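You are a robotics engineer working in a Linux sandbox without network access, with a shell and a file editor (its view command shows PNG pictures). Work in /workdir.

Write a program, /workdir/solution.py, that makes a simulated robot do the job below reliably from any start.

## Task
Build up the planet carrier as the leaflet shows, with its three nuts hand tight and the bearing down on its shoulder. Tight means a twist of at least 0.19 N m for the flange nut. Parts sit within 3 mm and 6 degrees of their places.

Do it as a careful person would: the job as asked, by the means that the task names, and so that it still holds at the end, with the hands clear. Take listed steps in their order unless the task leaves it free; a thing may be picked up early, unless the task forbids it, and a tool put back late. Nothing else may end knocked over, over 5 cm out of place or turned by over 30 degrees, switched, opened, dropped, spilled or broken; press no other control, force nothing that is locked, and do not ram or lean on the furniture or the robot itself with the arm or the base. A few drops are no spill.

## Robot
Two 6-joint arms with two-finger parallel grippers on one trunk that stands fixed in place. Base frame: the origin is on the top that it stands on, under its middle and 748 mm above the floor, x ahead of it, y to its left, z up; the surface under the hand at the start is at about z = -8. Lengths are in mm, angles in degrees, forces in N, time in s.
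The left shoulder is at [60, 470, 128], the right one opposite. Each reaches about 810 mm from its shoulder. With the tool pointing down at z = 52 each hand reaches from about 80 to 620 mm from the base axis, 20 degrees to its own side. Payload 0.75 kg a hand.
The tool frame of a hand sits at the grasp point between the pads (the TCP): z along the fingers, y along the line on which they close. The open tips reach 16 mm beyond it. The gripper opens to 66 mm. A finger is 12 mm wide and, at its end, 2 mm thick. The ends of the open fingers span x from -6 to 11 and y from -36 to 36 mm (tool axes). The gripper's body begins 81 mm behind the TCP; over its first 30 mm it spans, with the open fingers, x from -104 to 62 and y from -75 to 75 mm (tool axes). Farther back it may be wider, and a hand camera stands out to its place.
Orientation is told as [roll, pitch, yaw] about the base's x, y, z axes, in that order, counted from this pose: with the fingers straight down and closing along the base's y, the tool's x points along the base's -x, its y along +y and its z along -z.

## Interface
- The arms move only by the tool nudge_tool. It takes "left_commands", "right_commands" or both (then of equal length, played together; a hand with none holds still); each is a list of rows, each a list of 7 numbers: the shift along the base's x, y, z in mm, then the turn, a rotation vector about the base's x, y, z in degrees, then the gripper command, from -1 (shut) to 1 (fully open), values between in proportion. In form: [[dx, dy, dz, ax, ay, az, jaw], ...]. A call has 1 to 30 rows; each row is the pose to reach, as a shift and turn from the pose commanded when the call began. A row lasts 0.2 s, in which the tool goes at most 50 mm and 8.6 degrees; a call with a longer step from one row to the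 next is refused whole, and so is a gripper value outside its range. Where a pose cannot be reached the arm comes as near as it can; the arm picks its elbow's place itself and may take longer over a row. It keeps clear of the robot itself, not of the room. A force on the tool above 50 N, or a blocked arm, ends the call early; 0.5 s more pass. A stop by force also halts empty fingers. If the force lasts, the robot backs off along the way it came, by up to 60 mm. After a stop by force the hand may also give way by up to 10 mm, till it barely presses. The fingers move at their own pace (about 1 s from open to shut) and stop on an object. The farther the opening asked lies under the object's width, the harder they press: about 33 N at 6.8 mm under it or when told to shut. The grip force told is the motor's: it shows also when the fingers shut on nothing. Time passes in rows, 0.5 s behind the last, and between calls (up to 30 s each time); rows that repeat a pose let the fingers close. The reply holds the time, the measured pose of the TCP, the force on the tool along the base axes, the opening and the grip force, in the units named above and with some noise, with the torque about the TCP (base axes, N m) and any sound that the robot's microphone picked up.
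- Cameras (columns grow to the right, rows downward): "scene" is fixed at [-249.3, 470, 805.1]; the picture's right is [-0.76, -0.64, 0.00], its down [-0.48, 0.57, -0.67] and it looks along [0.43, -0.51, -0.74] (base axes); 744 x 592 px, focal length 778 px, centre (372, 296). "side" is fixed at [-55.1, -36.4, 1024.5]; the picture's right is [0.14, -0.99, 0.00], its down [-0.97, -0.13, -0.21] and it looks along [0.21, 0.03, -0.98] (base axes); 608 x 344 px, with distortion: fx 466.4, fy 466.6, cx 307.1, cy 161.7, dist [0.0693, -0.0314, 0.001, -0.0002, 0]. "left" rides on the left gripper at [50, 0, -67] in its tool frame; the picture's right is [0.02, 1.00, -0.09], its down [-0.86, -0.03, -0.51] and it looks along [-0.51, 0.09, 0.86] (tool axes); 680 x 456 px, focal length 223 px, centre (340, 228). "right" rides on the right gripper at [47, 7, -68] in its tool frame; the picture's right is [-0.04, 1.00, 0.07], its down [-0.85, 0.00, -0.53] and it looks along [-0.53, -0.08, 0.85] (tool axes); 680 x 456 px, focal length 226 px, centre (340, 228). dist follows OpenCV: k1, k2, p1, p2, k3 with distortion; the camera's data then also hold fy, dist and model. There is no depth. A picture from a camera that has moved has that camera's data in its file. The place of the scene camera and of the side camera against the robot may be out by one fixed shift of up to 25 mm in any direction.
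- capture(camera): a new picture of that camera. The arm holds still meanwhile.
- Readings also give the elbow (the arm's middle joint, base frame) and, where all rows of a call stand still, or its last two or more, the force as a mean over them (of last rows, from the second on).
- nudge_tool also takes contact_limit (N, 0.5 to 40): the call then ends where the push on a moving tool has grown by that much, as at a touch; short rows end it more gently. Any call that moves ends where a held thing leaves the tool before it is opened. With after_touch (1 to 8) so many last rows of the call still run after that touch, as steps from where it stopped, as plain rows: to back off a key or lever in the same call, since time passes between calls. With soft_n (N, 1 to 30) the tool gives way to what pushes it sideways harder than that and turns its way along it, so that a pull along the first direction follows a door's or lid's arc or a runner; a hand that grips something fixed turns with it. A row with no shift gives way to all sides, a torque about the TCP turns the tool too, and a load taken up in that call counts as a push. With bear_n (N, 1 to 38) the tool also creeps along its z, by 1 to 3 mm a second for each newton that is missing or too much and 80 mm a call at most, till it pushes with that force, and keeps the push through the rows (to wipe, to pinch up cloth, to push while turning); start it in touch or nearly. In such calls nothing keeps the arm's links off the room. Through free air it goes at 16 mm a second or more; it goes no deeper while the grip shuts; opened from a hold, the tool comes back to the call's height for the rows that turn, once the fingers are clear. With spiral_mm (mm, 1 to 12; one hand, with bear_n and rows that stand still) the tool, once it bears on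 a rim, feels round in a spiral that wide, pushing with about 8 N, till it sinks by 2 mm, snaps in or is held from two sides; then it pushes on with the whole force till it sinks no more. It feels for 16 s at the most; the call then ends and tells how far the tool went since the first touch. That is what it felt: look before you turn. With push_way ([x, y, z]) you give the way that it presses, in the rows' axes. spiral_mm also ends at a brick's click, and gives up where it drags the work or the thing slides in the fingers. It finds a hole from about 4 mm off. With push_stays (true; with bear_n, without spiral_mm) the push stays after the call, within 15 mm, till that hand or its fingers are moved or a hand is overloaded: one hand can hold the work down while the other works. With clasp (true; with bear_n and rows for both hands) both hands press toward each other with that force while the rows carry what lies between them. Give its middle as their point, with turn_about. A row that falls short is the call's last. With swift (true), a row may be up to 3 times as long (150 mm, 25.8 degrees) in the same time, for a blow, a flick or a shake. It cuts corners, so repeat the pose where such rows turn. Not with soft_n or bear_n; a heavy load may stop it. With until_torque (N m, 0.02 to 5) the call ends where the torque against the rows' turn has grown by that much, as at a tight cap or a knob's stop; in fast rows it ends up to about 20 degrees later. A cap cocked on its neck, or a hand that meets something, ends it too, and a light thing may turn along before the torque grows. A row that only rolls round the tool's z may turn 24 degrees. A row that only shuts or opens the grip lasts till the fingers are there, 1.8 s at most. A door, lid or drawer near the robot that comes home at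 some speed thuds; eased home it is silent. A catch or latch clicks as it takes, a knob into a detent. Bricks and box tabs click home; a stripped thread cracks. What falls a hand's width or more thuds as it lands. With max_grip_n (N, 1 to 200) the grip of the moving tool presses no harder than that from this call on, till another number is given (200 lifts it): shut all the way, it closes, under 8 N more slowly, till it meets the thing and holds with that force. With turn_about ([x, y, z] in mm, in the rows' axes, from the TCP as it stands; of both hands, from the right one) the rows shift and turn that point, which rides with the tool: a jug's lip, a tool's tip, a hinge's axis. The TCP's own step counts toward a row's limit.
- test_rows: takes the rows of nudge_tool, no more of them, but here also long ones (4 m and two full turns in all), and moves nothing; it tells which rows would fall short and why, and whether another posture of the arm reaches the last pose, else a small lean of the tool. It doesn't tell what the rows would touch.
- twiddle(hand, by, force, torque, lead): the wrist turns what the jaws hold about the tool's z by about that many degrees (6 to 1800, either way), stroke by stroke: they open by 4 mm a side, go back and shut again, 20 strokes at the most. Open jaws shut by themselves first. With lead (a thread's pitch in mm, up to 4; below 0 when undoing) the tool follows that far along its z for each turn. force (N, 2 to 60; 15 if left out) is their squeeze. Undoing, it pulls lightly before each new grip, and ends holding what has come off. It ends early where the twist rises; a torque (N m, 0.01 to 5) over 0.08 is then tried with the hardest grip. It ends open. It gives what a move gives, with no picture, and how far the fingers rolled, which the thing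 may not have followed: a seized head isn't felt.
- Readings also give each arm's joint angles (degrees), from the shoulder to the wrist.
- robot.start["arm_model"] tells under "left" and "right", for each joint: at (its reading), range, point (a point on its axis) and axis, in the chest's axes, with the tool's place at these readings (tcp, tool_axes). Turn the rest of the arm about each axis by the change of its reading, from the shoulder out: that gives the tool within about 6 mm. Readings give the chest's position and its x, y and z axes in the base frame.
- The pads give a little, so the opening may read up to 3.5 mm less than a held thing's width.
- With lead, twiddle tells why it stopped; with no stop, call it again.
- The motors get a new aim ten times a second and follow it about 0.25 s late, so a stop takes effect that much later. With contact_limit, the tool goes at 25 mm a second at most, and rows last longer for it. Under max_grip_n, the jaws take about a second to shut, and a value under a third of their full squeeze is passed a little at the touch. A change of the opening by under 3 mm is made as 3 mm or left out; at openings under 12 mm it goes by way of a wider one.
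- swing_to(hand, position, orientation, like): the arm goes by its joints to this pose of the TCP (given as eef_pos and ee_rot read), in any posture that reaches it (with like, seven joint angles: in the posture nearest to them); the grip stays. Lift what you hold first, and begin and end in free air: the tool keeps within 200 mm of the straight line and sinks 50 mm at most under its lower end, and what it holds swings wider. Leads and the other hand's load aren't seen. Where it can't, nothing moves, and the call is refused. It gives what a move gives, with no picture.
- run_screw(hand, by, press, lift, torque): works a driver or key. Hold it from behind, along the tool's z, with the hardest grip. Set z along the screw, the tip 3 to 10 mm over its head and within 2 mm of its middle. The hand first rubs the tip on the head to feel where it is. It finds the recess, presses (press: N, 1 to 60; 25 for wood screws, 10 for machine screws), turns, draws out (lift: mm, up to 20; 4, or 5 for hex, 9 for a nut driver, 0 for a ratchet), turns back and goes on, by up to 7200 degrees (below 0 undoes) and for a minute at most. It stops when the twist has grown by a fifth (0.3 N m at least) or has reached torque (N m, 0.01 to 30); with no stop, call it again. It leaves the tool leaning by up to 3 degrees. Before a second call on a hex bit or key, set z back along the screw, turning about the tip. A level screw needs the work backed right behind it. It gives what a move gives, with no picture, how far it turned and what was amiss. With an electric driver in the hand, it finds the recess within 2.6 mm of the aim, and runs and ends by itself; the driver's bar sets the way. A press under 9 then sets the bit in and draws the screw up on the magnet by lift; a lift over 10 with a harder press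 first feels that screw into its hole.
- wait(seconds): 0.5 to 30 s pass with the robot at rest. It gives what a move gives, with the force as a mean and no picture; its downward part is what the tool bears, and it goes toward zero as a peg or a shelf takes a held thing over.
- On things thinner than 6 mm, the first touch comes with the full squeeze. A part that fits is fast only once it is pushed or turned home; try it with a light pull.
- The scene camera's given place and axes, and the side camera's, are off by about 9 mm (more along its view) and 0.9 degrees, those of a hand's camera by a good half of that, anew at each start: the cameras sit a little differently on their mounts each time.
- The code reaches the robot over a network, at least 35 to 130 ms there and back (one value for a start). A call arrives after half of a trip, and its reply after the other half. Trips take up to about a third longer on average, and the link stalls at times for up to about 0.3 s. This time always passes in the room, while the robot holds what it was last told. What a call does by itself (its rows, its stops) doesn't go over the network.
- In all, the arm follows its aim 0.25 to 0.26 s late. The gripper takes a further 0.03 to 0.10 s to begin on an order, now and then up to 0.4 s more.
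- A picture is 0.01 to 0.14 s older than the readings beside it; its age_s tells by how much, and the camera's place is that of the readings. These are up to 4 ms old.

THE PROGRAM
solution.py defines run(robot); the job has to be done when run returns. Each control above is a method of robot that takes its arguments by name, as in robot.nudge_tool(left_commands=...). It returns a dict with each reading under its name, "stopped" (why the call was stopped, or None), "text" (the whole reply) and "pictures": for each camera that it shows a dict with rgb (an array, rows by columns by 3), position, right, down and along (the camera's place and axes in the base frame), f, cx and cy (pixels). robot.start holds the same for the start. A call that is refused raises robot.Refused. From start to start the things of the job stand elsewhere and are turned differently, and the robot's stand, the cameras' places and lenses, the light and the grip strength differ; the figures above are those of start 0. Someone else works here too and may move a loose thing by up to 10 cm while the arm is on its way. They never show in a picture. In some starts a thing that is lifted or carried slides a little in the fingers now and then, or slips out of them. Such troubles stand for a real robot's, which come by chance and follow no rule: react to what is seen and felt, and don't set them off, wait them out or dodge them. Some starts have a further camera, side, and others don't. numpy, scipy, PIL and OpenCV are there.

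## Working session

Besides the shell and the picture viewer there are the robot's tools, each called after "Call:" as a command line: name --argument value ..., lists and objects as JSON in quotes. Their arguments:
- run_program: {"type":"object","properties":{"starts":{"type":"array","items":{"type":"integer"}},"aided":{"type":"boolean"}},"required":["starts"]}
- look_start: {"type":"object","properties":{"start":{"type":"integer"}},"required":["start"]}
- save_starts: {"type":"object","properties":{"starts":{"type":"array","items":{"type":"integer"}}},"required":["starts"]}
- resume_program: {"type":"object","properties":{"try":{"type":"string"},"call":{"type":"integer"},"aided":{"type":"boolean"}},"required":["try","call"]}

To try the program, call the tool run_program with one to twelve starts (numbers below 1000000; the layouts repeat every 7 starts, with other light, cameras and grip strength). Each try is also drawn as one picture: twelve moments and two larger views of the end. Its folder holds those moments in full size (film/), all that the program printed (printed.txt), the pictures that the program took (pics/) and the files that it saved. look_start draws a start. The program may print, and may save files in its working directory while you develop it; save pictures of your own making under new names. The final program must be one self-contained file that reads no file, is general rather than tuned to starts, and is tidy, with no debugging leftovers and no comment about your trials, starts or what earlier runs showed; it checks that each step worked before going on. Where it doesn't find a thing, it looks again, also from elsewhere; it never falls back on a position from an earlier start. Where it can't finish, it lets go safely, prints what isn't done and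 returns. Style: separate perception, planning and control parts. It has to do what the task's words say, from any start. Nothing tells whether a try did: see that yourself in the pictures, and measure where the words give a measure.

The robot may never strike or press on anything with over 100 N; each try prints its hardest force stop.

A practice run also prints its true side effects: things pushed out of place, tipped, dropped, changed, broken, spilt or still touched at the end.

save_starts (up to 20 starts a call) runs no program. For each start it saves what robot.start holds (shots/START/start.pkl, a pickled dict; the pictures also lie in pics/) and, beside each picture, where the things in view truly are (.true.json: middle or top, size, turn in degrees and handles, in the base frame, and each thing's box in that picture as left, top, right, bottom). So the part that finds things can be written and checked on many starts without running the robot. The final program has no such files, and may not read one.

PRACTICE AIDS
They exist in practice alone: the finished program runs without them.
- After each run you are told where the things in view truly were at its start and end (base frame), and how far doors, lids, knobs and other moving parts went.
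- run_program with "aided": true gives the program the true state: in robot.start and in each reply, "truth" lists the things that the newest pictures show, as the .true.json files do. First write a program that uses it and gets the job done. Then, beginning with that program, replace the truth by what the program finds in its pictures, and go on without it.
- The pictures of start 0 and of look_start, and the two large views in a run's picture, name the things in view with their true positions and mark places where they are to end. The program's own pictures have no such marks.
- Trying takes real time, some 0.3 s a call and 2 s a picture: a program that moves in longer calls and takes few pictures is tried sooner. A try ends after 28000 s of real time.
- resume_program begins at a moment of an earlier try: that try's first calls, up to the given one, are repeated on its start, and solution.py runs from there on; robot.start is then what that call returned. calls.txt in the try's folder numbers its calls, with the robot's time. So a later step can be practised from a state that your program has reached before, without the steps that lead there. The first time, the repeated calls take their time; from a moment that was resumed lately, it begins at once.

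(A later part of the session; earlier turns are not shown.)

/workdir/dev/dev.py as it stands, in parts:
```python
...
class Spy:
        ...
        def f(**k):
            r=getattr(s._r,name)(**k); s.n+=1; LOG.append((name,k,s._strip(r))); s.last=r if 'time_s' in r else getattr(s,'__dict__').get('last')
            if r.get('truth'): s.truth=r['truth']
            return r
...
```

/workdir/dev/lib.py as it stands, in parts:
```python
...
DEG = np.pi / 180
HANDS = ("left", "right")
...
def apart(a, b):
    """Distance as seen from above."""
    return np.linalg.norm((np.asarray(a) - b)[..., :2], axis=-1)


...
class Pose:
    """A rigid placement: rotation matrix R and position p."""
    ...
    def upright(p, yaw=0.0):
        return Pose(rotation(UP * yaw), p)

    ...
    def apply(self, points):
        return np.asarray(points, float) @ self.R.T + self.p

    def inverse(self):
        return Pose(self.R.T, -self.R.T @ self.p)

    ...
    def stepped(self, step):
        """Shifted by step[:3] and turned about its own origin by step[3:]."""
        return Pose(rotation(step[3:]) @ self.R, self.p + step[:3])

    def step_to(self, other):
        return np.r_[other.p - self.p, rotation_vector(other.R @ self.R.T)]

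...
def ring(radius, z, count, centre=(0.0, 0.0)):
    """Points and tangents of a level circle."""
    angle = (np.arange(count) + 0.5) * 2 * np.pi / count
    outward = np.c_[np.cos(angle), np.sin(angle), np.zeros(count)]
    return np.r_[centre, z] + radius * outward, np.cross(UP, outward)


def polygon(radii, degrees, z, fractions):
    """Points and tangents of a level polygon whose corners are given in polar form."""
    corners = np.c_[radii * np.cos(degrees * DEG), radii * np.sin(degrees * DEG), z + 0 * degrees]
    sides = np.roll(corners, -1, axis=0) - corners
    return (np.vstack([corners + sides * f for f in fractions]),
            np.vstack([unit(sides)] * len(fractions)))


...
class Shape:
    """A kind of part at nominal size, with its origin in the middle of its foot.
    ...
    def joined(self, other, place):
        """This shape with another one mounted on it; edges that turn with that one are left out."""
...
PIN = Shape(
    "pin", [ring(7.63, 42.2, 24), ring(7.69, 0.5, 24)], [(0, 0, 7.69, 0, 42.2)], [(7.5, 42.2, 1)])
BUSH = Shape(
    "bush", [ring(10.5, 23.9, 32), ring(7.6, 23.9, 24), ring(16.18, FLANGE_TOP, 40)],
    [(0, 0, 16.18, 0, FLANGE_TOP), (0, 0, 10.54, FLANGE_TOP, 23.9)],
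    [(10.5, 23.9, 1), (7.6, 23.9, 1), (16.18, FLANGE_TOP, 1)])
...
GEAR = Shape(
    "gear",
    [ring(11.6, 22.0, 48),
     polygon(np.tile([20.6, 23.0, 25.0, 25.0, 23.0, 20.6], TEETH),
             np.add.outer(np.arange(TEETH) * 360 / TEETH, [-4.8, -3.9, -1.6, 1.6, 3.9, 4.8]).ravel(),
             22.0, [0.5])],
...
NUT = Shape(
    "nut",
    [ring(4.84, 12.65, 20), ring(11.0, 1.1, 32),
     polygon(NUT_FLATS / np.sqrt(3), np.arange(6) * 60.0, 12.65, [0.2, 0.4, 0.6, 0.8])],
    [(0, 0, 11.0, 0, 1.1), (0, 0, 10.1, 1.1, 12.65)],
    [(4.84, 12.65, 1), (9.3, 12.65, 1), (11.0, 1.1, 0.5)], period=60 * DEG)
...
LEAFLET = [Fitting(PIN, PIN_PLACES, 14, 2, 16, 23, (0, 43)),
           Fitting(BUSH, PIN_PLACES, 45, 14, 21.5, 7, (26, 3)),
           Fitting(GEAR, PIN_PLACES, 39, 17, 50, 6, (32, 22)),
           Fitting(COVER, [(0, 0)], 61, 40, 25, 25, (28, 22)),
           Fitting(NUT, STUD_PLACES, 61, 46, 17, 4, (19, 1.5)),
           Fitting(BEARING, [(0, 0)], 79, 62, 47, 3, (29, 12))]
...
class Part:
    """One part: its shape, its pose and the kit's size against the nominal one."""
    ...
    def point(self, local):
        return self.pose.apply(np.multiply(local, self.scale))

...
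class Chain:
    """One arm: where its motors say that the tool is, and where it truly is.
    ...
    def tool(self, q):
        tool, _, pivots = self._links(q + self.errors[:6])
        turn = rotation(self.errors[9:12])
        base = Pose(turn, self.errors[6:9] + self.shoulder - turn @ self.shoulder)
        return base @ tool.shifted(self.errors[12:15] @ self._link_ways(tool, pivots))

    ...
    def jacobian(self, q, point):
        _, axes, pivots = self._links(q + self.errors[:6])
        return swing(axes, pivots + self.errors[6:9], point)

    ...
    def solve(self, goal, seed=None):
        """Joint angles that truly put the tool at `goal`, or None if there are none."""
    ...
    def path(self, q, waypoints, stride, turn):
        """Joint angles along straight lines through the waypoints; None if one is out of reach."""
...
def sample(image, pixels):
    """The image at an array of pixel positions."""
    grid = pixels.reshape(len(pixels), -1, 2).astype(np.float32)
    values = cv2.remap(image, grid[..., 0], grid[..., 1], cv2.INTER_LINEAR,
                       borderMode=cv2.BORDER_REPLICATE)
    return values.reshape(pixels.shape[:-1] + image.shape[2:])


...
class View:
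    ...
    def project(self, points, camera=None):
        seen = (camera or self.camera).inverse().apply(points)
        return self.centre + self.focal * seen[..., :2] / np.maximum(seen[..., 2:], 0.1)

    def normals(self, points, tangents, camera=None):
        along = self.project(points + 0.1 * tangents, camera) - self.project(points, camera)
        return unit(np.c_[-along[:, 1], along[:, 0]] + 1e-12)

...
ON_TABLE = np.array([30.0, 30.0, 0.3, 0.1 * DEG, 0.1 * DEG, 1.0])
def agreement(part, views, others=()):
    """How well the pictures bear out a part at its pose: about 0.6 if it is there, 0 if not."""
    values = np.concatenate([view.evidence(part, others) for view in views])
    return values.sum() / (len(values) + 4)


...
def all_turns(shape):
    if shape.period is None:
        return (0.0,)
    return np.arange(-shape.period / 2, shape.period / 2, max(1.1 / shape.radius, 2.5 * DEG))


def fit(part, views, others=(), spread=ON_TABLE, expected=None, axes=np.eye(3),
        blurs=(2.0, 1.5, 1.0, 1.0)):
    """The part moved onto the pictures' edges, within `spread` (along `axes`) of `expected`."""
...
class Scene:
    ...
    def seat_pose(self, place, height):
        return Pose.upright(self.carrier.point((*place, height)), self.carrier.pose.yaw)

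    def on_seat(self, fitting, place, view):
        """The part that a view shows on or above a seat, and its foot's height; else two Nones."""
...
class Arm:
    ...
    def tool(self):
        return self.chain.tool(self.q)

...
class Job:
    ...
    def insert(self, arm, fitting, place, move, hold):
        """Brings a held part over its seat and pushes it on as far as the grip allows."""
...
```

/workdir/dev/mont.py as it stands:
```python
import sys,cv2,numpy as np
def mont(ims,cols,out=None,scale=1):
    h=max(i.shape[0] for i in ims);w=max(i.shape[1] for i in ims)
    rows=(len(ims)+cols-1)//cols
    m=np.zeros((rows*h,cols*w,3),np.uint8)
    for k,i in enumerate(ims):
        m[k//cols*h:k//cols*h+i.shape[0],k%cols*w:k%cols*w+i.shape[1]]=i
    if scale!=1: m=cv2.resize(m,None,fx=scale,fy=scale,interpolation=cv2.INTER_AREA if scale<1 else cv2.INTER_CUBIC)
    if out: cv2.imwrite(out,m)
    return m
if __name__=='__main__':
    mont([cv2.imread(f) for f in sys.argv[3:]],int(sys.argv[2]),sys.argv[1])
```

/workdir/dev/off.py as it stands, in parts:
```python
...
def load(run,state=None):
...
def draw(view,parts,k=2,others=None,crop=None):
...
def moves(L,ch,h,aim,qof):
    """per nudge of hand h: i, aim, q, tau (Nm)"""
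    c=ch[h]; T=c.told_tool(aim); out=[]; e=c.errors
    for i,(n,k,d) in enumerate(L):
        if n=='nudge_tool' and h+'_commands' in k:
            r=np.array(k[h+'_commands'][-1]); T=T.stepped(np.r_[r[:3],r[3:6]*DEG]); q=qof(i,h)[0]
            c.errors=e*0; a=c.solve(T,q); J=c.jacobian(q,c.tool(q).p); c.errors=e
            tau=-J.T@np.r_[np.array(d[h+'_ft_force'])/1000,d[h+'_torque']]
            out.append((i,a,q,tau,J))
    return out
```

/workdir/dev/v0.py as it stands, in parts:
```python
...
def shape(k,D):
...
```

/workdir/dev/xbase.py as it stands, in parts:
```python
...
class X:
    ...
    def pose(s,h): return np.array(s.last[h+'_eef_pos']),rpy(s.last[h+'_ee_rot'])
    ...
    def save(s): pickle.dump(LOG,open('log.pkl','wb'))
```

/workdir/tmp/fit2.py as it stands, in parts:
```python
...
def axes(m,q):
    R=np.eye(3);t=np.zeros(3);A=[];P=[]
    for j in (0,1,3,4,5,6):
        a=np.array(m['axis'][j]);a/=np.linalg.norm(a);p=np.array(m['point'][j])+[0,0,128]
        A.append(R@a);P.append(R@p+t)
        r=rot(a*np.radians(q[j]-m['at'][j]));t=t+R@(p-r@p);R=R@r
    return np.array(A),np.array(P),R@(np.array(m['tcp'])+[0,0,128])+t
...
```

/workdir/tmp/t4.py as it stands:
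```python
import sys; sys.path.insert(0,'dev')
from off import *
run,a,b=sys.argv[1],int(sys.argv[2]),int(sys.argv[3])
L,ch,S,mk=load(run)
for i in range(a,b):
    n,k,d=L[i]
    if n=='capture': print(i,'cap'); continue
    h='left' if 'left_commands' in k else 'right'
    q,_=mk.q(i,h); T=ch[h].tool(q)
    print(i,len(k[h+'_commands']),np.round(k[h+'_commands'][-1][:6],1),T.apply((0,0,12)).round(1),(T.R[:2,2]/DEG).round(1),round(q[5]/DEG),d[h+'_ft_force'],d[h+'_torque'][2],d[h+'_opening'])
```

```bash
cd /workdir && cat > tmp/t1.py <<'E'
import sys; sys.path.insert(0,'dev')
from off import *
for k in range(4):
    st=pickle.load(open(f'shots/{k}/start.pkl','rb'))
    for h in HANDS:
        c=Chain(st['arm_model'][h],st['chest position']); Ti=c.rest_tool.inverse()
        a=Ti.R@c.axes[5]; p=Ti.apply(c.pivots[5])
        print(k,h,a*100,p,'at z=0',p-a*p[2]/a[2],'at z=11',p+a*(11-p[2])/a[2])
print(st['arm_model']['right'])
E
python3 tmp/t1.py; python3 tmp/t4.py 016_start0 878 903
```

```text
0 left [  -0.08    0.   -100.  ] [  0.02  -0.05 -95.03] at z=0 [ 0.09 -0.06  0.  ] at z=11 [ 0.1  -0.06 11.  ]
0 right [  0.08   0.   100.  ] [  0.01  -0.01 -95.03] at z=0 [ 0.09 -0.    0.  ] at z=11 [ 0.1 -0.  11. ]
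1 left [  -0.08    0.   -100.  ] [ -0.04  -0.02 -95.03] at z=0 [ 0.03 -0.02  0.  ] at z=11 [ 0.04 -0.02 11.  ]
1 right [  0.08  -0.   100.  ] [ -0.07  -0.05 -95.03] at z=0 [ 0.01 -0.05  0.  ] at z=11 [ 0.01 -0.05 11.  ]
2 left [  -0.08   -0.   -100.  ] [ -0.04  -0.02 -95.03] at z=0 [ 0.03 -0.02  0.  ] at z=11 [ 0.04 -0.02 11.  ]
2 right [  0.08   0.   100.  ] [ -0.02   0.06 -95.03] at z=0 [0.06 0.07 0.  ] at z=11 [ 0.07  0.07 11.  ]
3 left [  -0.08   -0.   -100.  ] [ -0.08  -0.04 -95.02] at z=0 [ 0.   -0.04  0.  ] at z=11 [ 0.01 -0.04 11.  ]
3 right [  0.08   0.   100.  ] [  0.02   0.02 -95.04] at z=0 [0.1  0.02 0.  ] at z=11 [ 0.11  0.02 11.  ]
{'at': [64.42, 43.45, 0.0, 27.14, 0.12, 110.99, 64.0], 'range': [[-175.0, 175.0], [-104.0, 70.0], [0.0, 0.0], [2.0, 178.0], [-175.0, 175.0], [-105.0, 126.0], [-175.0, 175.0]], 'point': [[60.0, -470.0, -48.0], [60.0, -470.0, 0.0], [60.0, -470.0, 0.0], [167.7, -244.9, 176.9], [249.2, -74.8, 243.3], [289.9, 10.3, 276.6], [288.4, 7.8, 171.9]], 'axis': [[0.0, 0.0, 1.0], [-0.902, 0.4317, 0.0], [0.0, 0.0, 0.0], [-0.902, 0.4317, 0.0], [0.4072, 0.8508, 0.3323], [-0.9023, 0.4311, 0.002], [-0.0137, -0.024, -0.9996]], 'slides': [False, False, False, False, False, False, False], 'tcp': [287.2, 5.5, 76.9], 'tool_axes': [[-0.9999, -0.0071, 0.013], [-0.0074, 0.9997, -0.0239], [-0.0129, -0.024, -0.9996]]}
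878 3 [0. 0. 0. 0. 0. 0.] [231.3 -24.2  57.7] [0.2 0.1] -158 [1.5, 1.8, 1.2] 0.06 17.2
879 3 [0. 0. 0. 0. 0. 0.] [231.3 -24.2  57.7] [0.2 0.1] -158 [1.8, 2.1, 1.8] 0.04 17.2
880 8 [   0.1    0.2   -0.6    2.5    3.1 -155.4] [231.3 -24.6  56.9] [0.6 1.6] -3 [0.0, 3.9, 6.7] 0.09 17.2
881 8 [  -0.    -0.2   -0.6    2.5    3.1 -155.4] [231.5 -25.3  56.1] [ 0.9 -0.2] 153 [-0.4, -0.6, -0.2] 0.06 17.2
882 3 [0. 0. 0. 0. 0. 0.] [230.7 -26.2  56.1] [ 0.7 -0.4] 153 [0.6, 0.3, 0.3] 0.06 30.2
883 7 [  0.    0.2   0.   -2.5  -3.  149.9] [230.2 -25.3  49.5] [0.5 0.6] 3 [1.6, 4.5, -1.0] 0.02 30.2
884 7 [ -0.1  -0.1  -0.   -2.5  -3.  149.9] [230.3 -27.3  54.5] [-0.4 -0.5] -147 [-1.4, -3.6, 0.3] 0.0 30.2
885 cap
886 2 [ 0.7  1.1  1.5  0.3 -0.2  0.1] [231.  -26.9  54.8] [-0.2 -0.4] -147 [-1.7, -4.3, -0.7] -0.01 30.2
887 2 [ 0.2  0.8  1.3  0.2 -0.1 -0.1] [231. -26.  55.] [-0.2 -0.2] -147 [-1.0, -2.7, -0.3] -0.04 30.2
888 3 [0. 0. 0. 0. 0. 0.] [231.6 -25.4  54.8] [-0.1  0. ] -147 [-0.4, -1.1, 0.4] -0.04 17.2
889 3 [0. 0. 0. 0. 0. 0.] [231.6 -25.4  54.8] [-0.1  0. ] -147 [0.5, -1.2, 0.1] -0.03 17.2
890 7 [   0.1    0.1   -0.6    3.2    4.5 -149.9] [231.3 -25.5  54.2] [0.5 0.7] 2 [-1.2, 0.4, 4.8] 0.07 17.2
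891 7 [  -0.    -0.2   -0.6    3.2    4.5 -149.9] [231.4 -24.9  53.7] [ 1.  -0.3] 153 [-0.5, -2.5, 0.3] 0.06 17.2
892 3 [0. 0. 0. 0. 0. 0.] [230.  -25.6  54. ] [ 0.6 -0.4] 153 [-2.2, -4.4, 0.1] 0.02 30.2
893 7 [  0.    0.2   0.   -3.2  -4.5 149.9] [231.5 -23.4  48.9] [0.6 0.9] 3 [1.4, 4.4, -2.0] -0.03 30.2
894 7 [ -0.1  -0.1  -0.   -3.2  -4.5 149.9] [232.1 -26.5  54.4] [-0.2 -0.2] -147 [-0.6, -1.4, -0.5] -0.02 30.2
895 cap
896 2 [-0.7  0.8  0.7  0.2  0.1  0. ] [232.4 -25.8  55.1] [-0.1 -0. ] -147 [-1.5, -4.4, -1.1] -0.01 30.2
897 2 [-0.8  0.2  0.   0.   0.2  0. ] [232.1 -25.6  55.2] [-0.2 -0. ] -147 [-1.8, -3.7, -0.3] -0.07 30.2
898 3 [0. 0. 0. 0. 0. 0.] [232.1 -24.4  55.4] [-0.3  0.4] -147 [-0.2, 0.5, 1.1] -0.02 17.2
899 3 [0. 0. 0. 0. 0. 0.] [232.1 -24.4  55.4] [-0.3  0.4] -147 [-0.4, -0.7, 1.0] -0.02 17.2
900 7 [   0.1    0.1   -0.6    2.4    5.2 -149.9] [231.2 -25.7  55. ] [0.5 1.2] 2 [-1.4, -3.2, -0.4] 0.05 17.2
901 7 [  -0.    -0.2   -0.6    2.4    5.2 -149.9] [231.1 -23.6  54. ] [0.8 0.1] 153 [-0.8, -1.4, -0.2] 0.1 17.2
902 3 [0. 0. 0. 0. 0. 0.] [229.7 -24.9  54.3] [ 0.4 -0.2] 153 [-1.1, -2.7, -0.6] 0.02 30.2
```

```bash
cd /workdir && python3 -c "import matplotlib" ; cat > tmp/t5.py <<'E'
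import sys; sys.path.insert(0,'dev')
from off import *
def track(run,h):
    L,ch,S,mk=load(run); c=ch[h]; c.errors=c.errors*0
    T=c.tool(mk.q(0,h)[0]); out=[]
    for i,(n,k,d) in enumerate(L):
        if n=='nudge_tool' and h+'_commands' in k:
            r=np.array(k[h+'_commands'][-1]); T=T.stepped(np.r_[r[:3],r[3:6]*DEG]); q=mk.q(i,h)[0]
            if d['stopped']: T=c.tool(q)
            a=c.solve(T,q)
            if a is not None: out.append(np.r_[i,(q-a)/DEG,T.step_to(c.tool(q))[:3],bool(d['stopped']),q[5]/DEG])
    return np.array(out)
ims=[]
for run in ('016_start0','016_start3'):
  for h in HANDS:
    o=track(run,h); im=np.full((240,1200,3),255,np.uint8)
    for y in (-2,-1,0,1,2): cv2.line(im,(0,120-40*y),(1200,120-40*y),(200,200,200))
    for r in o:
        for j,col in ((4,(0,0,255)),(5,(0,160,0)),(2,(255,0,0))): cv2.circle(im,(int(r[0]),int(120-40*r[j])),1,col,-1)
        if r[10]: cv2.line(im,(int(r[0]),0),(int(r[0]),240),(0,0,0))
    cv2.putText(im,run+h,(5,15),0,.5,(0,0,0)); ims.append(im); np.save(f'tmp/tr_{run}_{h}.npy',o)
mont(ims,1,'tmp/m.png')
E
python3 tmp/t5.py
```

```text
Traceback (most recent call last):
  File "<string>", line 1, in <module>
    import matplotlib
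ModuleNotFoundError: No module named 'matplotlib'
```

View /workdir/tmp/m.png

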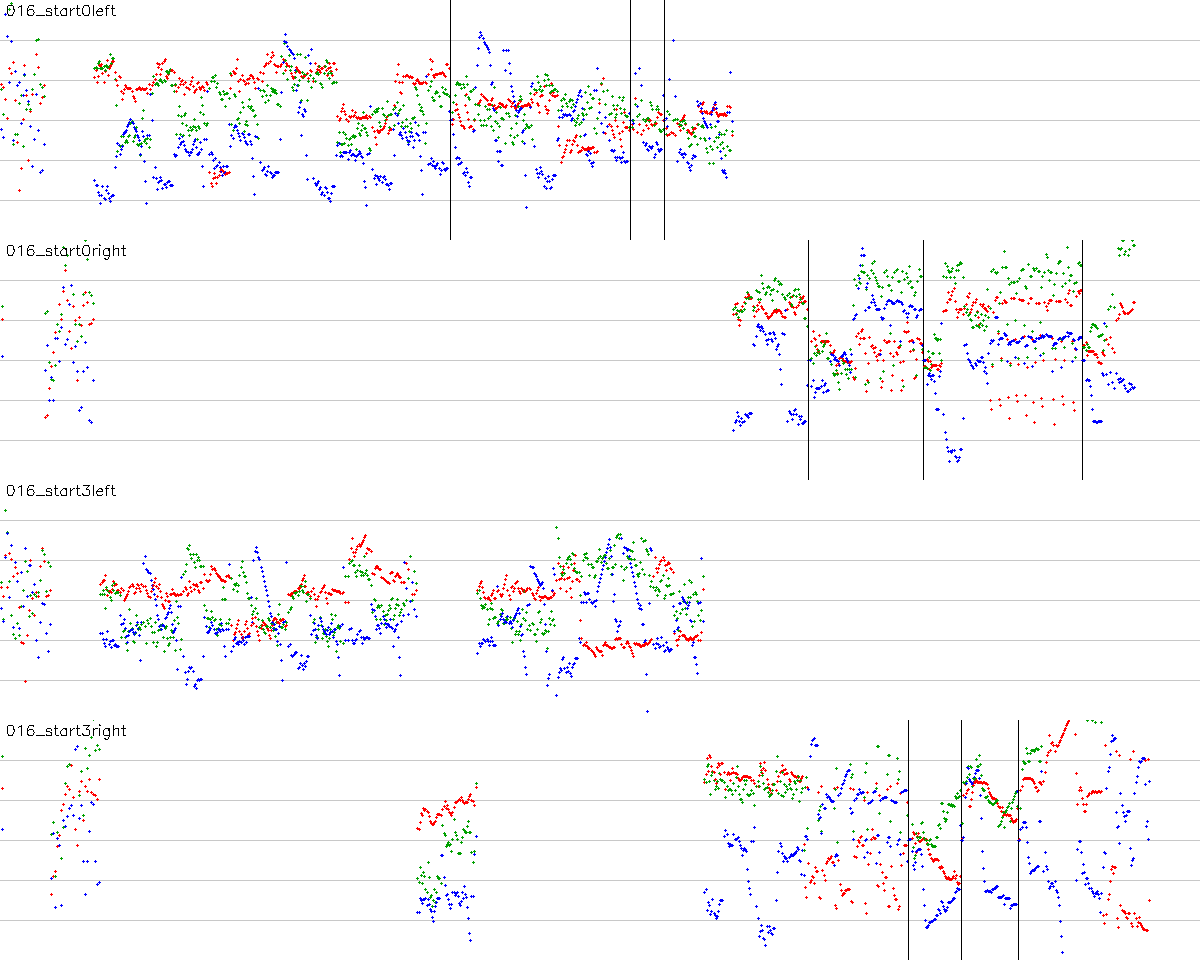

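```bash
cd /workdir && cat > tmp/t6.py <<'E'
import sys; sys.path.insert(0,'dev')
from off import *
for run in ('016_start0','016_start3'):
  L,ch,S,mk=load(run)
  for h in HANDS:
    c=ch[h]; e=c.errors/DEG; c.errors=c.errors*0
    T=c.tool(mk.q(0,h)[0]); seg=0; D=[]; T0=[T]
    for i,(n,k,d) in enumerate(L):
        if n=='nudge_tool' and h+'_commands' in k:
            r=np.array(k[h+'_commands'][-1]); T=T.stepped(np.r_[r[:3],r[3:6]*DEG]); q=mk.q(i,h)[0]; M=c.tool(q)
            if d['stopped']: T=M; seg+=1; T0.append(T); continue
            if d[h+'_grasp_force']<2 or M.p[2]>80: D.append((seg,T,M,c.jacobian(q,M.p),q))
    print(run,h,'start rot',L[0][2][h+'_ee_rot'],'errs',e[:6])
    for model in ('base','joint'):
        A=[];b=[]
        for s,T,M,J,q in D:
            a=np.zeros((3,3+3*(seg+1))); a[:,:3]=np.eye(3) if model=='base' else J[3:,3:]; a[:,3+3*s:6+3*s]=T.R
            A.append(a); b.append(T.step_to(M)[3:]/DEG)
        A=np.vstack(A+[np.eye(A[0].shape[1])*.2]);b=np.concatenate(b+[np.zeros(A.shape[1])]); x=np.linalg.lstsq(A,b,rcond=None)[0]
        print('  ',model,'rms',round(np.std(b-A@x),2),'raw',round(np.sqrt(np.mean(b*b)),2),'bias',x[:3],'delta in base at seg start',[ (T0[s].R@x[3+3*s:6+3*s]).round(1).tolist() for s in range(seg+1)])
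E
python3 tmp/t6.py
```

```text
016_start0 left start rot [0.9, 1.0, -0.3] errs [-0.08 -0.72 -0.04 -0.79  2.51 -2.67]
   base rms 0.56 raw 0.74 bias [ 0.86  0.04 -0.53] delta in base at seg start [[-1.1, -1.1, 0.6], [-1.2, -0.2, 0.6], [-1.2, -0.2, 0.7], [-1.4, -0.2, 0.6]]
   joint rms 0.56 raw 0.74 bias [-0.1   0.88  0.01] delta in base at seg start [[-1.0, -1.0, 0.1], [-1.1, -0.6, 0.1], [-1.1, -0.6, 0.3], [-1.4, -0.4, 0.1]]
016_start0 right start rot [-1.1, 0.8, 0.4] errs [ 0.24  0.1  -0.11  0.18 -0.03 -4.52]
   base rms 0.4 raw 0.99 bias [-1.02  0.24 -0.46] delta in base at seg start [[1.2, -0.7, 0.6], [1.2, -0.1, 0.4], [1.2, -0.7, 1.6], [0.5, -0.3, 1.1]]
   joint rms 0.39 raw 0.99 bias [-0.04  1.07 -0.34] delta in base at seg start [[1.2, -0.8, -0.2], [1.2, -0.0, -0.4], [1.3, -0.6, 0.8], [0.7, -0.4, 0.2]]
016_start3 left start rot [0.1, 1.1, 0.1] errs [-0.29 -0.49  0.    2.33 -1.2   5.55]
   base rms 0.63 raw 0.78 bias [0.79 0.37 0.85] delta in base at seg start [[-0.1, -1.3, -0.9]]
   joint rms 0.62 raw 0.78 bias [ 0.09  0.83 -0.04] delta in base at seg start [[-0.1, -1.2, -0.1]]
016_start3 right start rot [-1.4, 0.7, 0.4] errs [-0.23 -0.35 -0.08  0.32  0.14  0.52]
   base rms 0.47 raw 1.27 bias [-1.28  0.29  0.27] delta in base at seg start [[1.5, -0.9, -0.4], [1.3, -0.3, 0.5], [1.1, 0.6, 0.2], [0.8, -1.8, 0.1]]
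   joint rms 0.46 raw 1.27 bias [-0.04  1.32 -0.4 ] delta in base at seg start [[1.5, -0.9, -0.6], [1.3, -0.3, 0.3], [1.1, 0.6, 0.1], [0.9, -1.9, 0.0]]
```

```bash
cd /workdir && awk '/^above 137/,/^above 170/' runs/016_start3/dbg.txt | cut -c1-90; awk '/^above 518/,/^TAKE 555/' runs/016_start3/dbg.txt | cut -c1-90;  awk '/^above 609/,/^TAKE 652/' runs/016_start3/dbg.txt | cut -c1-90
```

```text
above 137 [-0.33 -0.09  1.09] [70. 37. 70. -3. 75. -3.]
  press [ 0.6 -1.9 -0.2] 0.0 [ 0.2 -0.6  1.2] 13.4
  press [ 1.1 -1.3 -1.4] 2.0 [-0.3  0.4  3.2] 13.4
  press [ 1.2 -1.4 -1.4] 5.0 [-0.1 -2.  13.6] 13.4
pressed 10.8
follow carrier [-0.3   0.2   0.03] -0.1 0.85 0.85
on_seat pin 13.6 0.54
RETRY
hold pin [-0.07 -0.04  0.08] [-0.02 -0.02  0.44] 0.58 0.59
follow carrier [ 0.1   0.05 -0.08] -0.0 0.82 0.82
hold pin [-0.09 -0.04  0.03] [-0.   -0.02  0.19] 0.58 0.58
follow carrier [-0.02 -0.02  0.05] 0.0 0.84 0.84
above 170 [-0.51  0.36  0.9 ] [70. 37. 71. -2. 75. -3.]
above 518 [0.68 0.16 0.16] [70. 36. 70. -3. 75. -3.]
  press [ 0.4 -1.1 -0.1] 0.0 [-0.1 -0.1 -0.3] 45.4
  press [ 0.4 -0.5 -1.3] 2.0 [ 0.  -2.  -0.5] 45.4
  press [-0.7  0.6 -4. ] 5.0 [-1.1  2.5  2.5] 45.4
  press [-0.6  0.5 -4.3] 4.0 [-1.4 -0.5  3.7] 45.4
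  press [-0.4  0.3 -6.6] 8.0 [-1.5  2.5  7.4] 45.4
  press [-0.3  0.2 -6.7] 7.0 [-1.3  2.1  9.6] 45.4
  press [-0.3 -0.1 -9.2] 8.7 [ 0.1 -0.7 12.3] 45.4
  press [-0.2 -0.2 -9.6] 8.9 [-1.   2.5 12.5] 45.4
pressed 10.9
follow carrier [-0.28  0.15 -0.02] -0.1 0.8 0.8
on_seat gear 12.42 0.59
follow carrier [ 0.12 -0.28  0.09] -0.0 0.79 0.79
on_seat gear 12.2 0.7
TAMP 11.310488141985406
  press [-0.1 -0.  -1.5] 0.0 [ 1.7 -4.9 -0.5] 29.4
  press [-0.1 -0.1 -2.1] 2.0 [ 1.9 -4.5  2.4] 29.4
  press [-0.1 -0.  -2.1] 5.0 [ 0.8 -2.7  5. ] 29.4
  press [-0.1  0.  -2.1] 9.5 [ 1.3 -4.  10.2] 29.4
  press [-0.2  0.5 -5.3] 16.2 [ 1.5 -4.6 11.9] 29.4
  press [-0.4  0.6 -7.3] 15.2 [ 1.3 -2.6 12.2] 29.4
  press [ -0.3   0.5 -10.2] 14.2 [ 2.1 -3.9 11.9] 29.4
  press [ -0.2   0.7 -13.2] 23.4 [ 1.4 -1.  23.2] 29.4
  press [ -0.1   0.7 -13.2] 30.8 [ 2.3 -2.8 36.3] 29.4
tamped [  0.03   0.29 -11.51]
follow carrier [-0.29  0.29 -0.24] -0.0 0.81 0.81
on_seat gear 0.15 0.79
TAKE 555 left gear [239.78 324.63  -5.35] [314.46   0.    22.96]
above 609 [ 0.52 -1.03  2.3 ] [77. 31. 79. -2. 72. 94.]
  press [ 0.1 -0.7  0.2] 0.0 [ 0.3 -0.3 -3. ] 45.4
  press [ 0.6 -2.4 -0.3] 2.0 [ 0.  -4.8 -2.1] 45.4
  press [ 0.7 -2.1 -0.2] 5.0 [-0.4 -2.9 -1.2] 45.4
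  press [-0.1  0.6 -2.2] 9.5 [-0.9  0.8 -0.2] 45.4
  press [ 0.1  1.4 -3.4] 8.5 [-1.9  3.7 -0.3] 45.4
  press [-0.1  1.  -7. ] 14.0 [-0.9  0.8  4.7] 45.4
  press [-0.1  0.7 -9.3] 13.0 [-1.4  0.8  7.9] 45.4
  press [ -0.    0.7 -10.2] 13.6 [-1.1  1.5  9.4] 45.4
  press [ -0.1   0.5 -11.5] 13.3 [ 0.4  2.9 10.2] 45.4
  press [ -0.1   0.2 -12.3] 12.5 [-2.   2.1 10.9] 45.4
  press [ -0.1   0.2 -12.3] 11.3 [-2.3  2.6  8.5] 45.4
pressed 10.4
follow carrier [-0.2  -0.53 -0.07] -0.2 0.75 0.75
on_seat gear 11.55 0.66
follow carrier [ 0.25 -0.16 -0.  ] 0.1 0.75 0.75
on_seat gear 12.1 0.75
TAMP 11.212750751851907
  press [-0.1 -0.2 -1.2] 0.0 [-1.1 -1.6  1.4] 29.4
  press [-0.3  1.  -5.1] 2.0 [-0.4  0.1  2.6] 29.4
  press [-0.3  1.  -5.2] 1.0 [-1.9  3.4  4.9] 29.4
  press [-0.1  0.9 -7.5] 3.5 [ 0.9 -0.4  8.5] 29.8
  press [-0.4  0.8 -9.2] 2.5 [-0.5  2.7  8.1] 29.8
  press [ -0.3   1.1 -13.7] 5.8 [-0.6 -0.1  8.4] 29.8
  press [ -0.3   1.1 -14.8] 4.8 [-0.5  1.9 15.3] 30.1
  press [ -0.3   1.1 -14.8] 9.1 [-0.5  2.7 19.5] 30.1
  press [ -0.1   1.2 -14.8] 15.7 [-1.7  2.2 25.6] 30.1
  press [ -0.    1.2 -14.8] 22.2 [ 0.2 -2.1 36.4] 30.1
tamped [  0.17   0.94 -11.15]
follow carrier [-0.05  0.18 -0.25] -0.1 0.76 0.76
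on_seat gear 1.25 0.82
TAKE 652 left gear [279.96 228.49  -5.32] [287.89   0.   352.99]
```

View /workdir/runs/016_start3/ov/0142_seat.jpg

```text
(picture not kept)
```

```bash
cd /workdir
cat > tmp/t7.py <<'E'
import sys; sys.path.insert(0,'dev')
from off import *
import glob,os
L,ch,S,mk=load('016_start3')
last=None
for i,(n,k,d) in enumerate(L[:350]):
    t=sorted(x['centre'] for x in d.get('truth',[]) if 'bush' in x['name'] and x['centre'][1]<150 and x['centre'][0]<130)
    if t and t!=last: print(i,t,d.get('left_eef_pos')); last=t
ims=[]
for run in ('016_start0','016_start3'):
    L,ch,S,mk=load(run)
    lines=[l.split() for l in open(f'runs/{run}/dbg.txt') if l.startswith('on_seat')]
    files=sorted(glob.glob(f'runs/{run}/ov/*_seat.jpg'))
    for name in ('pin','bush','gear','nut'):
        idx=[j for j,l in enumerate(lines) if l[1]==name]
        j=idx[-1] if name!='nut' else idx[7]
        i=int(os.path.basename(files[j])[:4]); v=mk(i)
        c=v.tool.apply((3,0,30 if name!='nut' else 10))
        ims.append(draw(v,[],3,crop=(c,380)))
mont(ims,4,'tmp/m.jpg')
E
python3 tmp/t7.py
```

```text
0 [[77.0, 130.0, 7.0]] [381.9, 425.5, 266.1]
345 [[95.0, 80.0, 7.0]] [90.5, 129.5, 66.9]
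346 [[97.0, 72.0, 7.0]] None
347 [[98.0, 69.0, 7.0]] None
```

View /workdir/tmp/m.jpg

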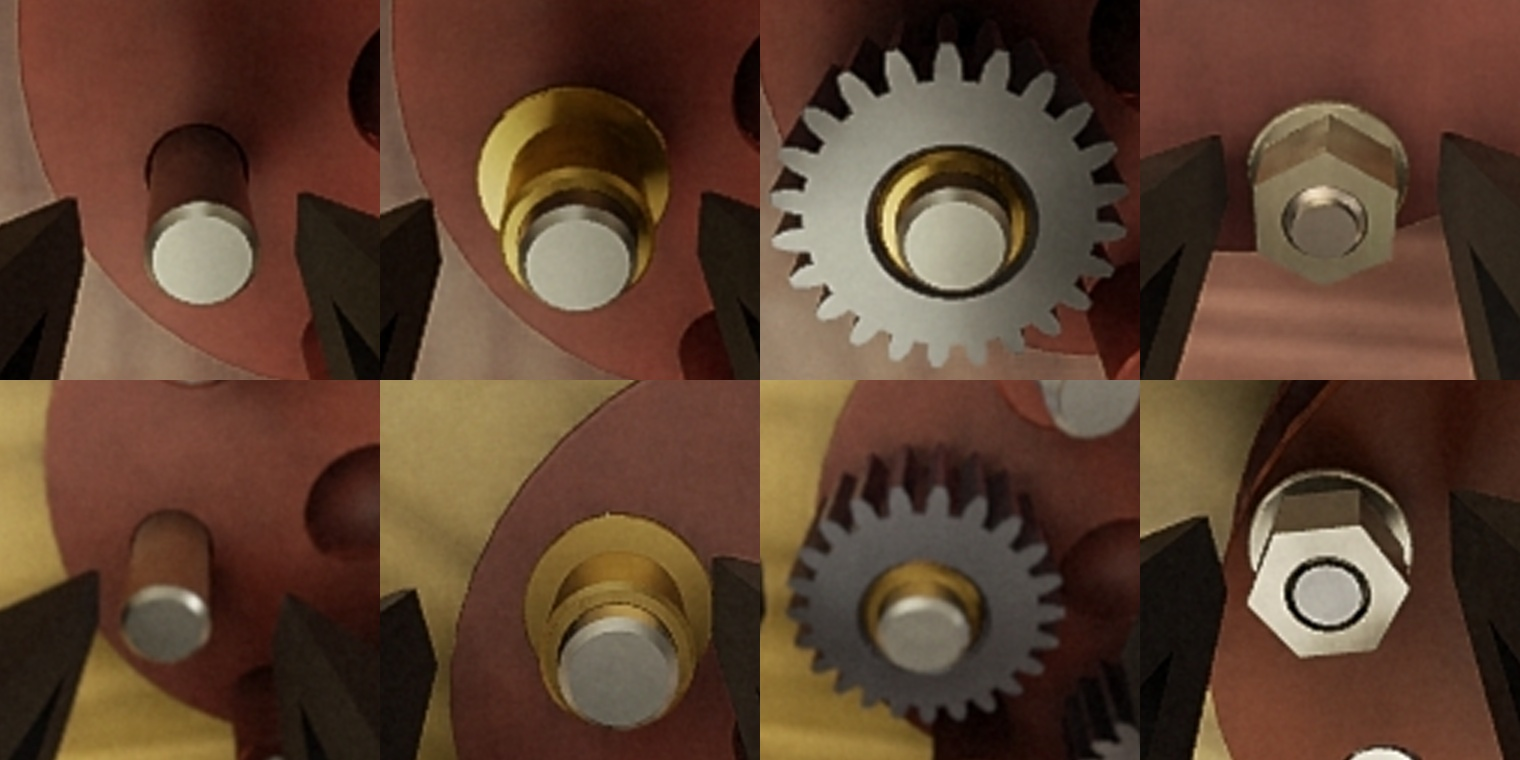

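```bash
cd /workdir && cat > tmp/t8.py <<'E'
import sys; sys.path.insert(0,'dev')
from off import *
import glob,os
FT={f.shape.name:f for f in LEAFLET}
RS=np.arange(3,18,.125); ZS=np.arange(-2,48,.25)
maps={}
for run in ('016_start0','016_start3'):
    L,ch,S,mk=load(run); C=S.carrier; S.parts=[C]
    files=sorted(glob.glob(f'runs/{run}/ov/*_seat.jpg')); j=-1; prev=''
    lines=open(f'runs/{run}/dbg.txt').read().replace('[',' ').replace(']',' ').split('\n')
    for li,l in enumerate(lines):
        w=l.split()
        if l.startswith('follow carrier'): C.pose=C.pose.stepped(np.r_[list(map(float,w[2:5])),0,0,float(w[5])*DEG])
        if l.startswith('on_seat'):
            j+=1; name=w[1]
            if name=='cover' or float(w[2])>1.6 or (name=='nut' and float(w[2])>(.8 if '0' in run[-1] else 0)): continue
            v=mk(int(os.path.basename(files[j])[:4])); f=FT[name]
            if v.opening<f.width*S.scale+3: continue
            place=min(f.places,key=lambda p:apart(C.point((*p,0)),v.tool.p))
            part=Part(f.shape,S.seat_pose(place,f.seat),S.scale)
            pts=np.array([[ring(r,z,48)[0] for r in RS] for z in ZS]); tg=ring(1,0,48)[1]
            W=part.point(pts.reshape(-1,3)); T=np.tile(tg,(len(RS)*len(ZS),1))@part.pose.R.T
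            N=v.normals(W,T); U=v.project(W)
            g=np.linalg.norm(sample(v.image,(U+.5*N).reshape(len(ZS),-1,2))-sample(v.image,(U-.5*N).reshape(len(ZS),-1,2)),axis=2).reshape(len(ZS),len(RS),48)
            m=(g/(g+.15)).mean(2); maps.setdefault((name,run),[]).append(m)
ims=[]
for run in ('016_start0','016_start3'):
  for name in ('pin','bush','gear','nut'):
    m=np.mean(maps[name,run],0)
    pk=np.argwhere((m>=cv2.dilate(m,np.ones((7,5))))); pk=sorted(pk,key=lambda p:-m[tuple(p)])[:5]
    print(run,name,len(maps[name,run]),[(float(RS[b]),float(ZS[a]),round(float(m[a,b]),2)) for a,b in pk])
E
python3 tmp/t8.py
```

```text
016_start0 pin 3 [(7.875, 40.5, 0.57), (6.75, 42.75, 0.49), (8.625, 9.25, 0.47), (8.5, 10.75, 0.47), (7.625, 5.5, 0.43)]
016_start0 bush 3 [(7.875, 29.25, 0.58), (10.5, 24.5, 0.52), (10.125, 25.75, 0.5), (9.625, 26.5, 0.5), (6.75, 31.5, 0.5)]
016_start0 gear 4 [(11.0, 20.5, 0.63), (7.875, 26.25, 0.62), (11.75, 22.5, 0.59), (9.0, 24.5, 0.55), (7.0, 28.75, 0.53)]
016_start0 nut 5 [(11.25, 3.0, 0.49), (5.0, 14.0, 0.48), (4.5, 15.5, 0.46), (9.0, 14.0, 0.44), (5.625, 19.0, 0.36)]
016_start3 pin 3 [(8.125, 41.5, 0.59), (6.875, 43.75, 0.55), (9.0, 12.75, 0.41), (3.0, 30.75, 0.37), (5.375, 35.75, 0.37)]
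016_start3 bush 3 [(8.0, 30.0, 0.61), (6.875, 32.25, 0.51), (10.125, 25.5, 0.49), (11.0, 23.75, 0.48), (15.625, 3.5, 0.48)]
016_start3 gear 3 [(8.125, 26.5, 0.6), (11.5, 21.25, 0.54), (6.75, 28.75, 0.42), (4.125, 5.0, 0.41), (5.25, 7.0, 0.39)]
016_start3 nut 4 [(10.75, 1.25, 0.47), (9.125, 13.5, 0.44), (4.375, 15.0, 0.44), (5.125, 13.25, 0.4), (12.5, 7.0, 0.4)]
```

```bash
cd /workdir && cat > tmp/t9.py <<'E'
import sys; sys.path.insert(0,'dev')
from off import *
import glob,os,lib
FT={f.shape.name:f for f in LEAFLET}
cases=[];tab=[]
for run in ('016_start0','016_start3'):
    L,ch,S,mk=load(run); C=S.carrier; S.parts=[C]
    files=sorted(glob.glob(f'runs/{run}/ov/*_seat.jpg')); j=-1; ff=sorted(glob.glob(f'runs/{run}/ov/*_follow.jpg')); jf=-1; pend=None
    for l in open(f'runs/{run}/dbg.txt').read().replace('[',' ').replace(']',' ').split('\n'):
        w=l.split()
        if l.startswith('TAKE'):
            pos=np.array(list(map(float,w[4:7]))); tab.append([w[3],S,pos,[]])
            if pend: C.shape=C.shape.joined(*pend); pend=None
        if l.startswith('follow'):
            jf+=1
            if w[1]=='carrier': C.pose=C.pose.stepped(np.r_[list(map(float,w[2:5])),0,0,float(w[5])*DEG])
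            elif float(w[6])>.5 and len(tab)<40 and w[1]!='cover' and len(tab[-1][3])<3: v=mk(int(os.path.basename(ff[jf])[:4])); del v.rgb; v.field=None; tab[-1][3].append(v)
        if l.startswith('on_seat'):
            j+=1; name=w[1]; f=FT[name]
            i=int(os.path.basename(files[j])[:4])
            if float(w[2])>1.6 or (name=='nut' and float(w[2])>(.8 if '0' in run[-1] else 0)): continue
            v=mk(i); del v.rgb
            place=min(f.places,key=lambda p:apart(C.point((*p,0)),v.tool.p)); pend=(f.shape,np.r_[place,f.seat])
            cases.append((name,S,Part(C.shape,C.pose,C.scale),place,v))
    del L
def ev(name,shape,**kw):
    out=[]
    for n,S,C,place,v in cases:
        if n==name:
            S.parts=[C]; f=FT[name]._replace(shape=shape,**kw); p,h=S.on_seat(f,place,v)
            out.append((h-f.seat,agreement(p,[v],[C])) if p else (9,0))
    out=np.array(out); sc=[];dz=[];dx=[]
    for n,S,pos,V in tab:
        if n==name and len(V)==3:
            best=max((fit(Part(shape,Pose.upright(np.r_[pos[:2],S.table],t),S.scale),V[:2]) for t in all_turns(shape)[::3]),key=lambda p:agreement(p,V[:2])); sc.append(agreement(best,V[:2]))
            z=fit(best,V[1:2],spread=np.r_[30,30,5,ON_TABLE[3:]]); dz.append(z.pose.p[2]-S.table)
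    print(name,'seat %.2f+-%.2f max %.1f score %.2f | table score %.2f min %.2f dz %.2f+-%.2f'%(out[:,0].mean(),out[:,0].std(),np.abs(out[:,0]).max(),out[:,1].mean(),np.mean(sc),min(sc),np.mean(dz),np.std(dz)))
mkS=lambda s,rims,sol: Shape(s.name,rims,sol,s.marks,s.period,s is not GEAR)
ev('pin',PIN)
ev('pin',mkS(PIN,[ring(7.95,41.6,24),ring(6.85,43,24),ring(7.95,1.2,24)],[(0,0,7.95,0,41.6),(0,0,6.85,41.6,43)]))
ev('pin',mkS(PIN,[ring(7.9,41.6,24),ring(7.9,1.2,24)],[(0,0,7.9,0,41.6)]))
ev('bush',BUSH)
for R,H,F,T in ((10.8,24,15.8,3),(10.9,24,16,3),(10.6,24.5,15.8,3),(10.9,24,16,2)):
  ev('bush',mkS(BUSH,[ring(R,H,32),ring(8.1,H,24),ring(F,T,40)],[(0,0,F,0,T),(0,0,R,T,H)]))
  ev('bush',mkS(BUSH,[ring(R,H,32),ring(8.1,H,24),ring(F,T,40),ring(F,0,40)],[(0,0,F,0,T),(0,0,R,T,H)]))
ev('gear',GEAR)
for z,r in ((22,11.7),(22.5,11.7)):
  ev('gear',mkS(GEAR,[ring(r,z,48),(GEAR.rims[1][0]+(0,0,z-22),GEAR.rims[1][1])],[(0,0,25,0,z)]))
ev('nut',NUT)
for z,t,A in ((13,1.5,17.6),(13,2,17.6),(13,1.5,17.2)):
  ev('nut',mkS(NUT,[ring(5.0,z,20),ring(11,t,32),polygon(A/np.sqrt(3),np.arange(6)*60.,z,[.2,.4,.6,.8])],[(0,0,11,0,t),(0,0,10.1,t,z)]))
E
time python3 tmp/t9.py
```

```text
pin seat -0.57+-0.64 max 1.8 score 0.60 | table score 0.68 min 0.62 dz -0.43+-0.94
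pin seat -0.03+-0.58 max 1.2 score 0.68 | table score 0.70 min 0.64 dz -1.26+-0.95
pin seat -0.20+-0.60 max 1.5 score 0.66 | table score 0.69 min 0.64 dz -1.33+-0.79
bush seat -1.05+-0.89 max 2.8 score 0.70 | table score 0.73 min 0.67 dz -0.05+-1.29
bush seat -0.86+-0.85 max 2.1 score 0.70 | table score 0.76 min 0.67 dz -0.81+-1.30
bush seat -0.85+-0.86 max 2.1 score 0.71 | table score 0.76 min 0.66 dz -0.98+-1.12
bush seat -0.92+-0.84 max 2.1 score 0.71 | table score 0.77 min 0.67 dz -1.60+-1.22
bush seat -0.89+-0.87 max 2.1 score 0.72 | table score 0.76 min 0.66 dz -1.66+-1.13
bush seat -1.29+-1.03 max 3.1 score 0.70 | table score 0.74 min 0.65 dz -0.87+-1.46
bush seat -1.28+-1.04 max 3.1 score 0.70 | table score 0.74 min 0.64 dz -1.13+-1.27
bush seat -0.64+-0.85 max 2.0 score 0.72 | table score 0.76 min 0.67 dz -1.51+-1.44
bush seat -0.57+-0.91 max 2.0 score 0.72 | table score 0.76 min 0.67 dz -1.69+-1.15
gear seat 0.84+-0.50 max 1.6 score 0.83 | table score 0.73 min 0.66 dz 0.01+-0.51
gear seat 0.85+-0.51 max 1.6 score 0.83 | table score 0.73 min 0.66 dz 0.06+-0.55
gear seat 0.35+-0.52 max 1.1 score 0.83 | table score 0.73 min 0.65 dz -0.44+-0.51
nut seat 0.96+-0.33 max 1.3 score 0.78 | table score 0.83 min 0.78 dz 0.41+-0.10
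nut seat 0.61+-0.33 max 0.9 score 0.78 | table score 0.85 min 0.81 dz -0.12+-0.12
nut seat 0.54+-0.32 max 0.9 score 0.76 | table score 0.84 min 0.81 dz 0.13+-0.12
nut seat 0.85+-0.31 max 1.2 score 0.81 | table score 0.85 min 0.82 dz 0.67+-0.07
real	0m4.896s
user	0m3.842s
sys	0m1.113s
```

```bash
cd /workdir && cat > tmp/t10.py <<'E'
import sys; sys.path.insert(0,'dev')
from off import *
for run in sys.argv[1:]:
  L=pickle.load(open(f'runs/{run}/log.pkl','rb'))
  for h in HANDS:
    z=None; dn=[];up=[]
    for n,k,d in L:
        if n=='nudge_tool' and h+'_commands' in k:
            z1=d[h+'_eef_pos'][2]; r=k[h+'_commands']
            if z is not None and d[h+'_grasp_force']<2:
                if len(r)==2 and z1<z-1 and z1<60 and abs(d[h+'_eef_pos'][1])>100: dn.append(d[h+'_ft_force'][2])
                if z1>z+10 and abs(r[-1][0])+abs(r[-1][1])<3: up.append(d[h+'_ft_force'][2])
            z=z1
    if dn and up: print(run,h,'down',np.percentile(dn,[0,10,50,90,100]),'up',np.percentile(up,[0,50,100]))
E
python3 tmp/t10.py 016_start0 016_start3; python3 - <<'E'
import pickle,numpy as np,cv2
L=pickle.load(open('/workdir/runs/016_start0/log.pkl','rb'))
im=cv2.imread('/workdir/runs/016_start0/pics/1047_right.png')[...,::-1]
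print([i for i,l in enumerate(L) if l[0]=='capture' and 'right' in l[2]['pictures'] and np.array_equal(l[2]['pictures']['right']['rgb'],im)])
import os
print(sorted(int(f.split('_')[0]) for f in os.listdir('/workdir/runs/016_start0/pics') if f.endswith('png'))[:20],[i for i,l in enumerate(L) if l[0]=='capture'][:16])
E
```

```text
016_start0 left down [-0.6  0.9  1.5  2.1  3. ] up [-3.4 -2.1 -1.7]
016_start0 right down [0.7  1.1  1.8  2.29 2.8 ] up [-2.9 -2.3 -1.7]
016_start3 left down [0.1 0.9 1.6 2.2 3. ] up [-3.2 -2.6 -2. ]
016_start3 right down [0.7  1.05 1.8  2.6  2.8 ] up [-3.  -2.5 -1.3]
[989]
[0, 0, 0, 0, 5, 8, 10, 12, 15, 17, 19, 22, 24, 26, 30, 33, 35, 38, 40, 42] [4, 6, 8, 10, 12, 14, 16, 18, 20, 22, 25, 27, 29, 31, 33, 35]
```

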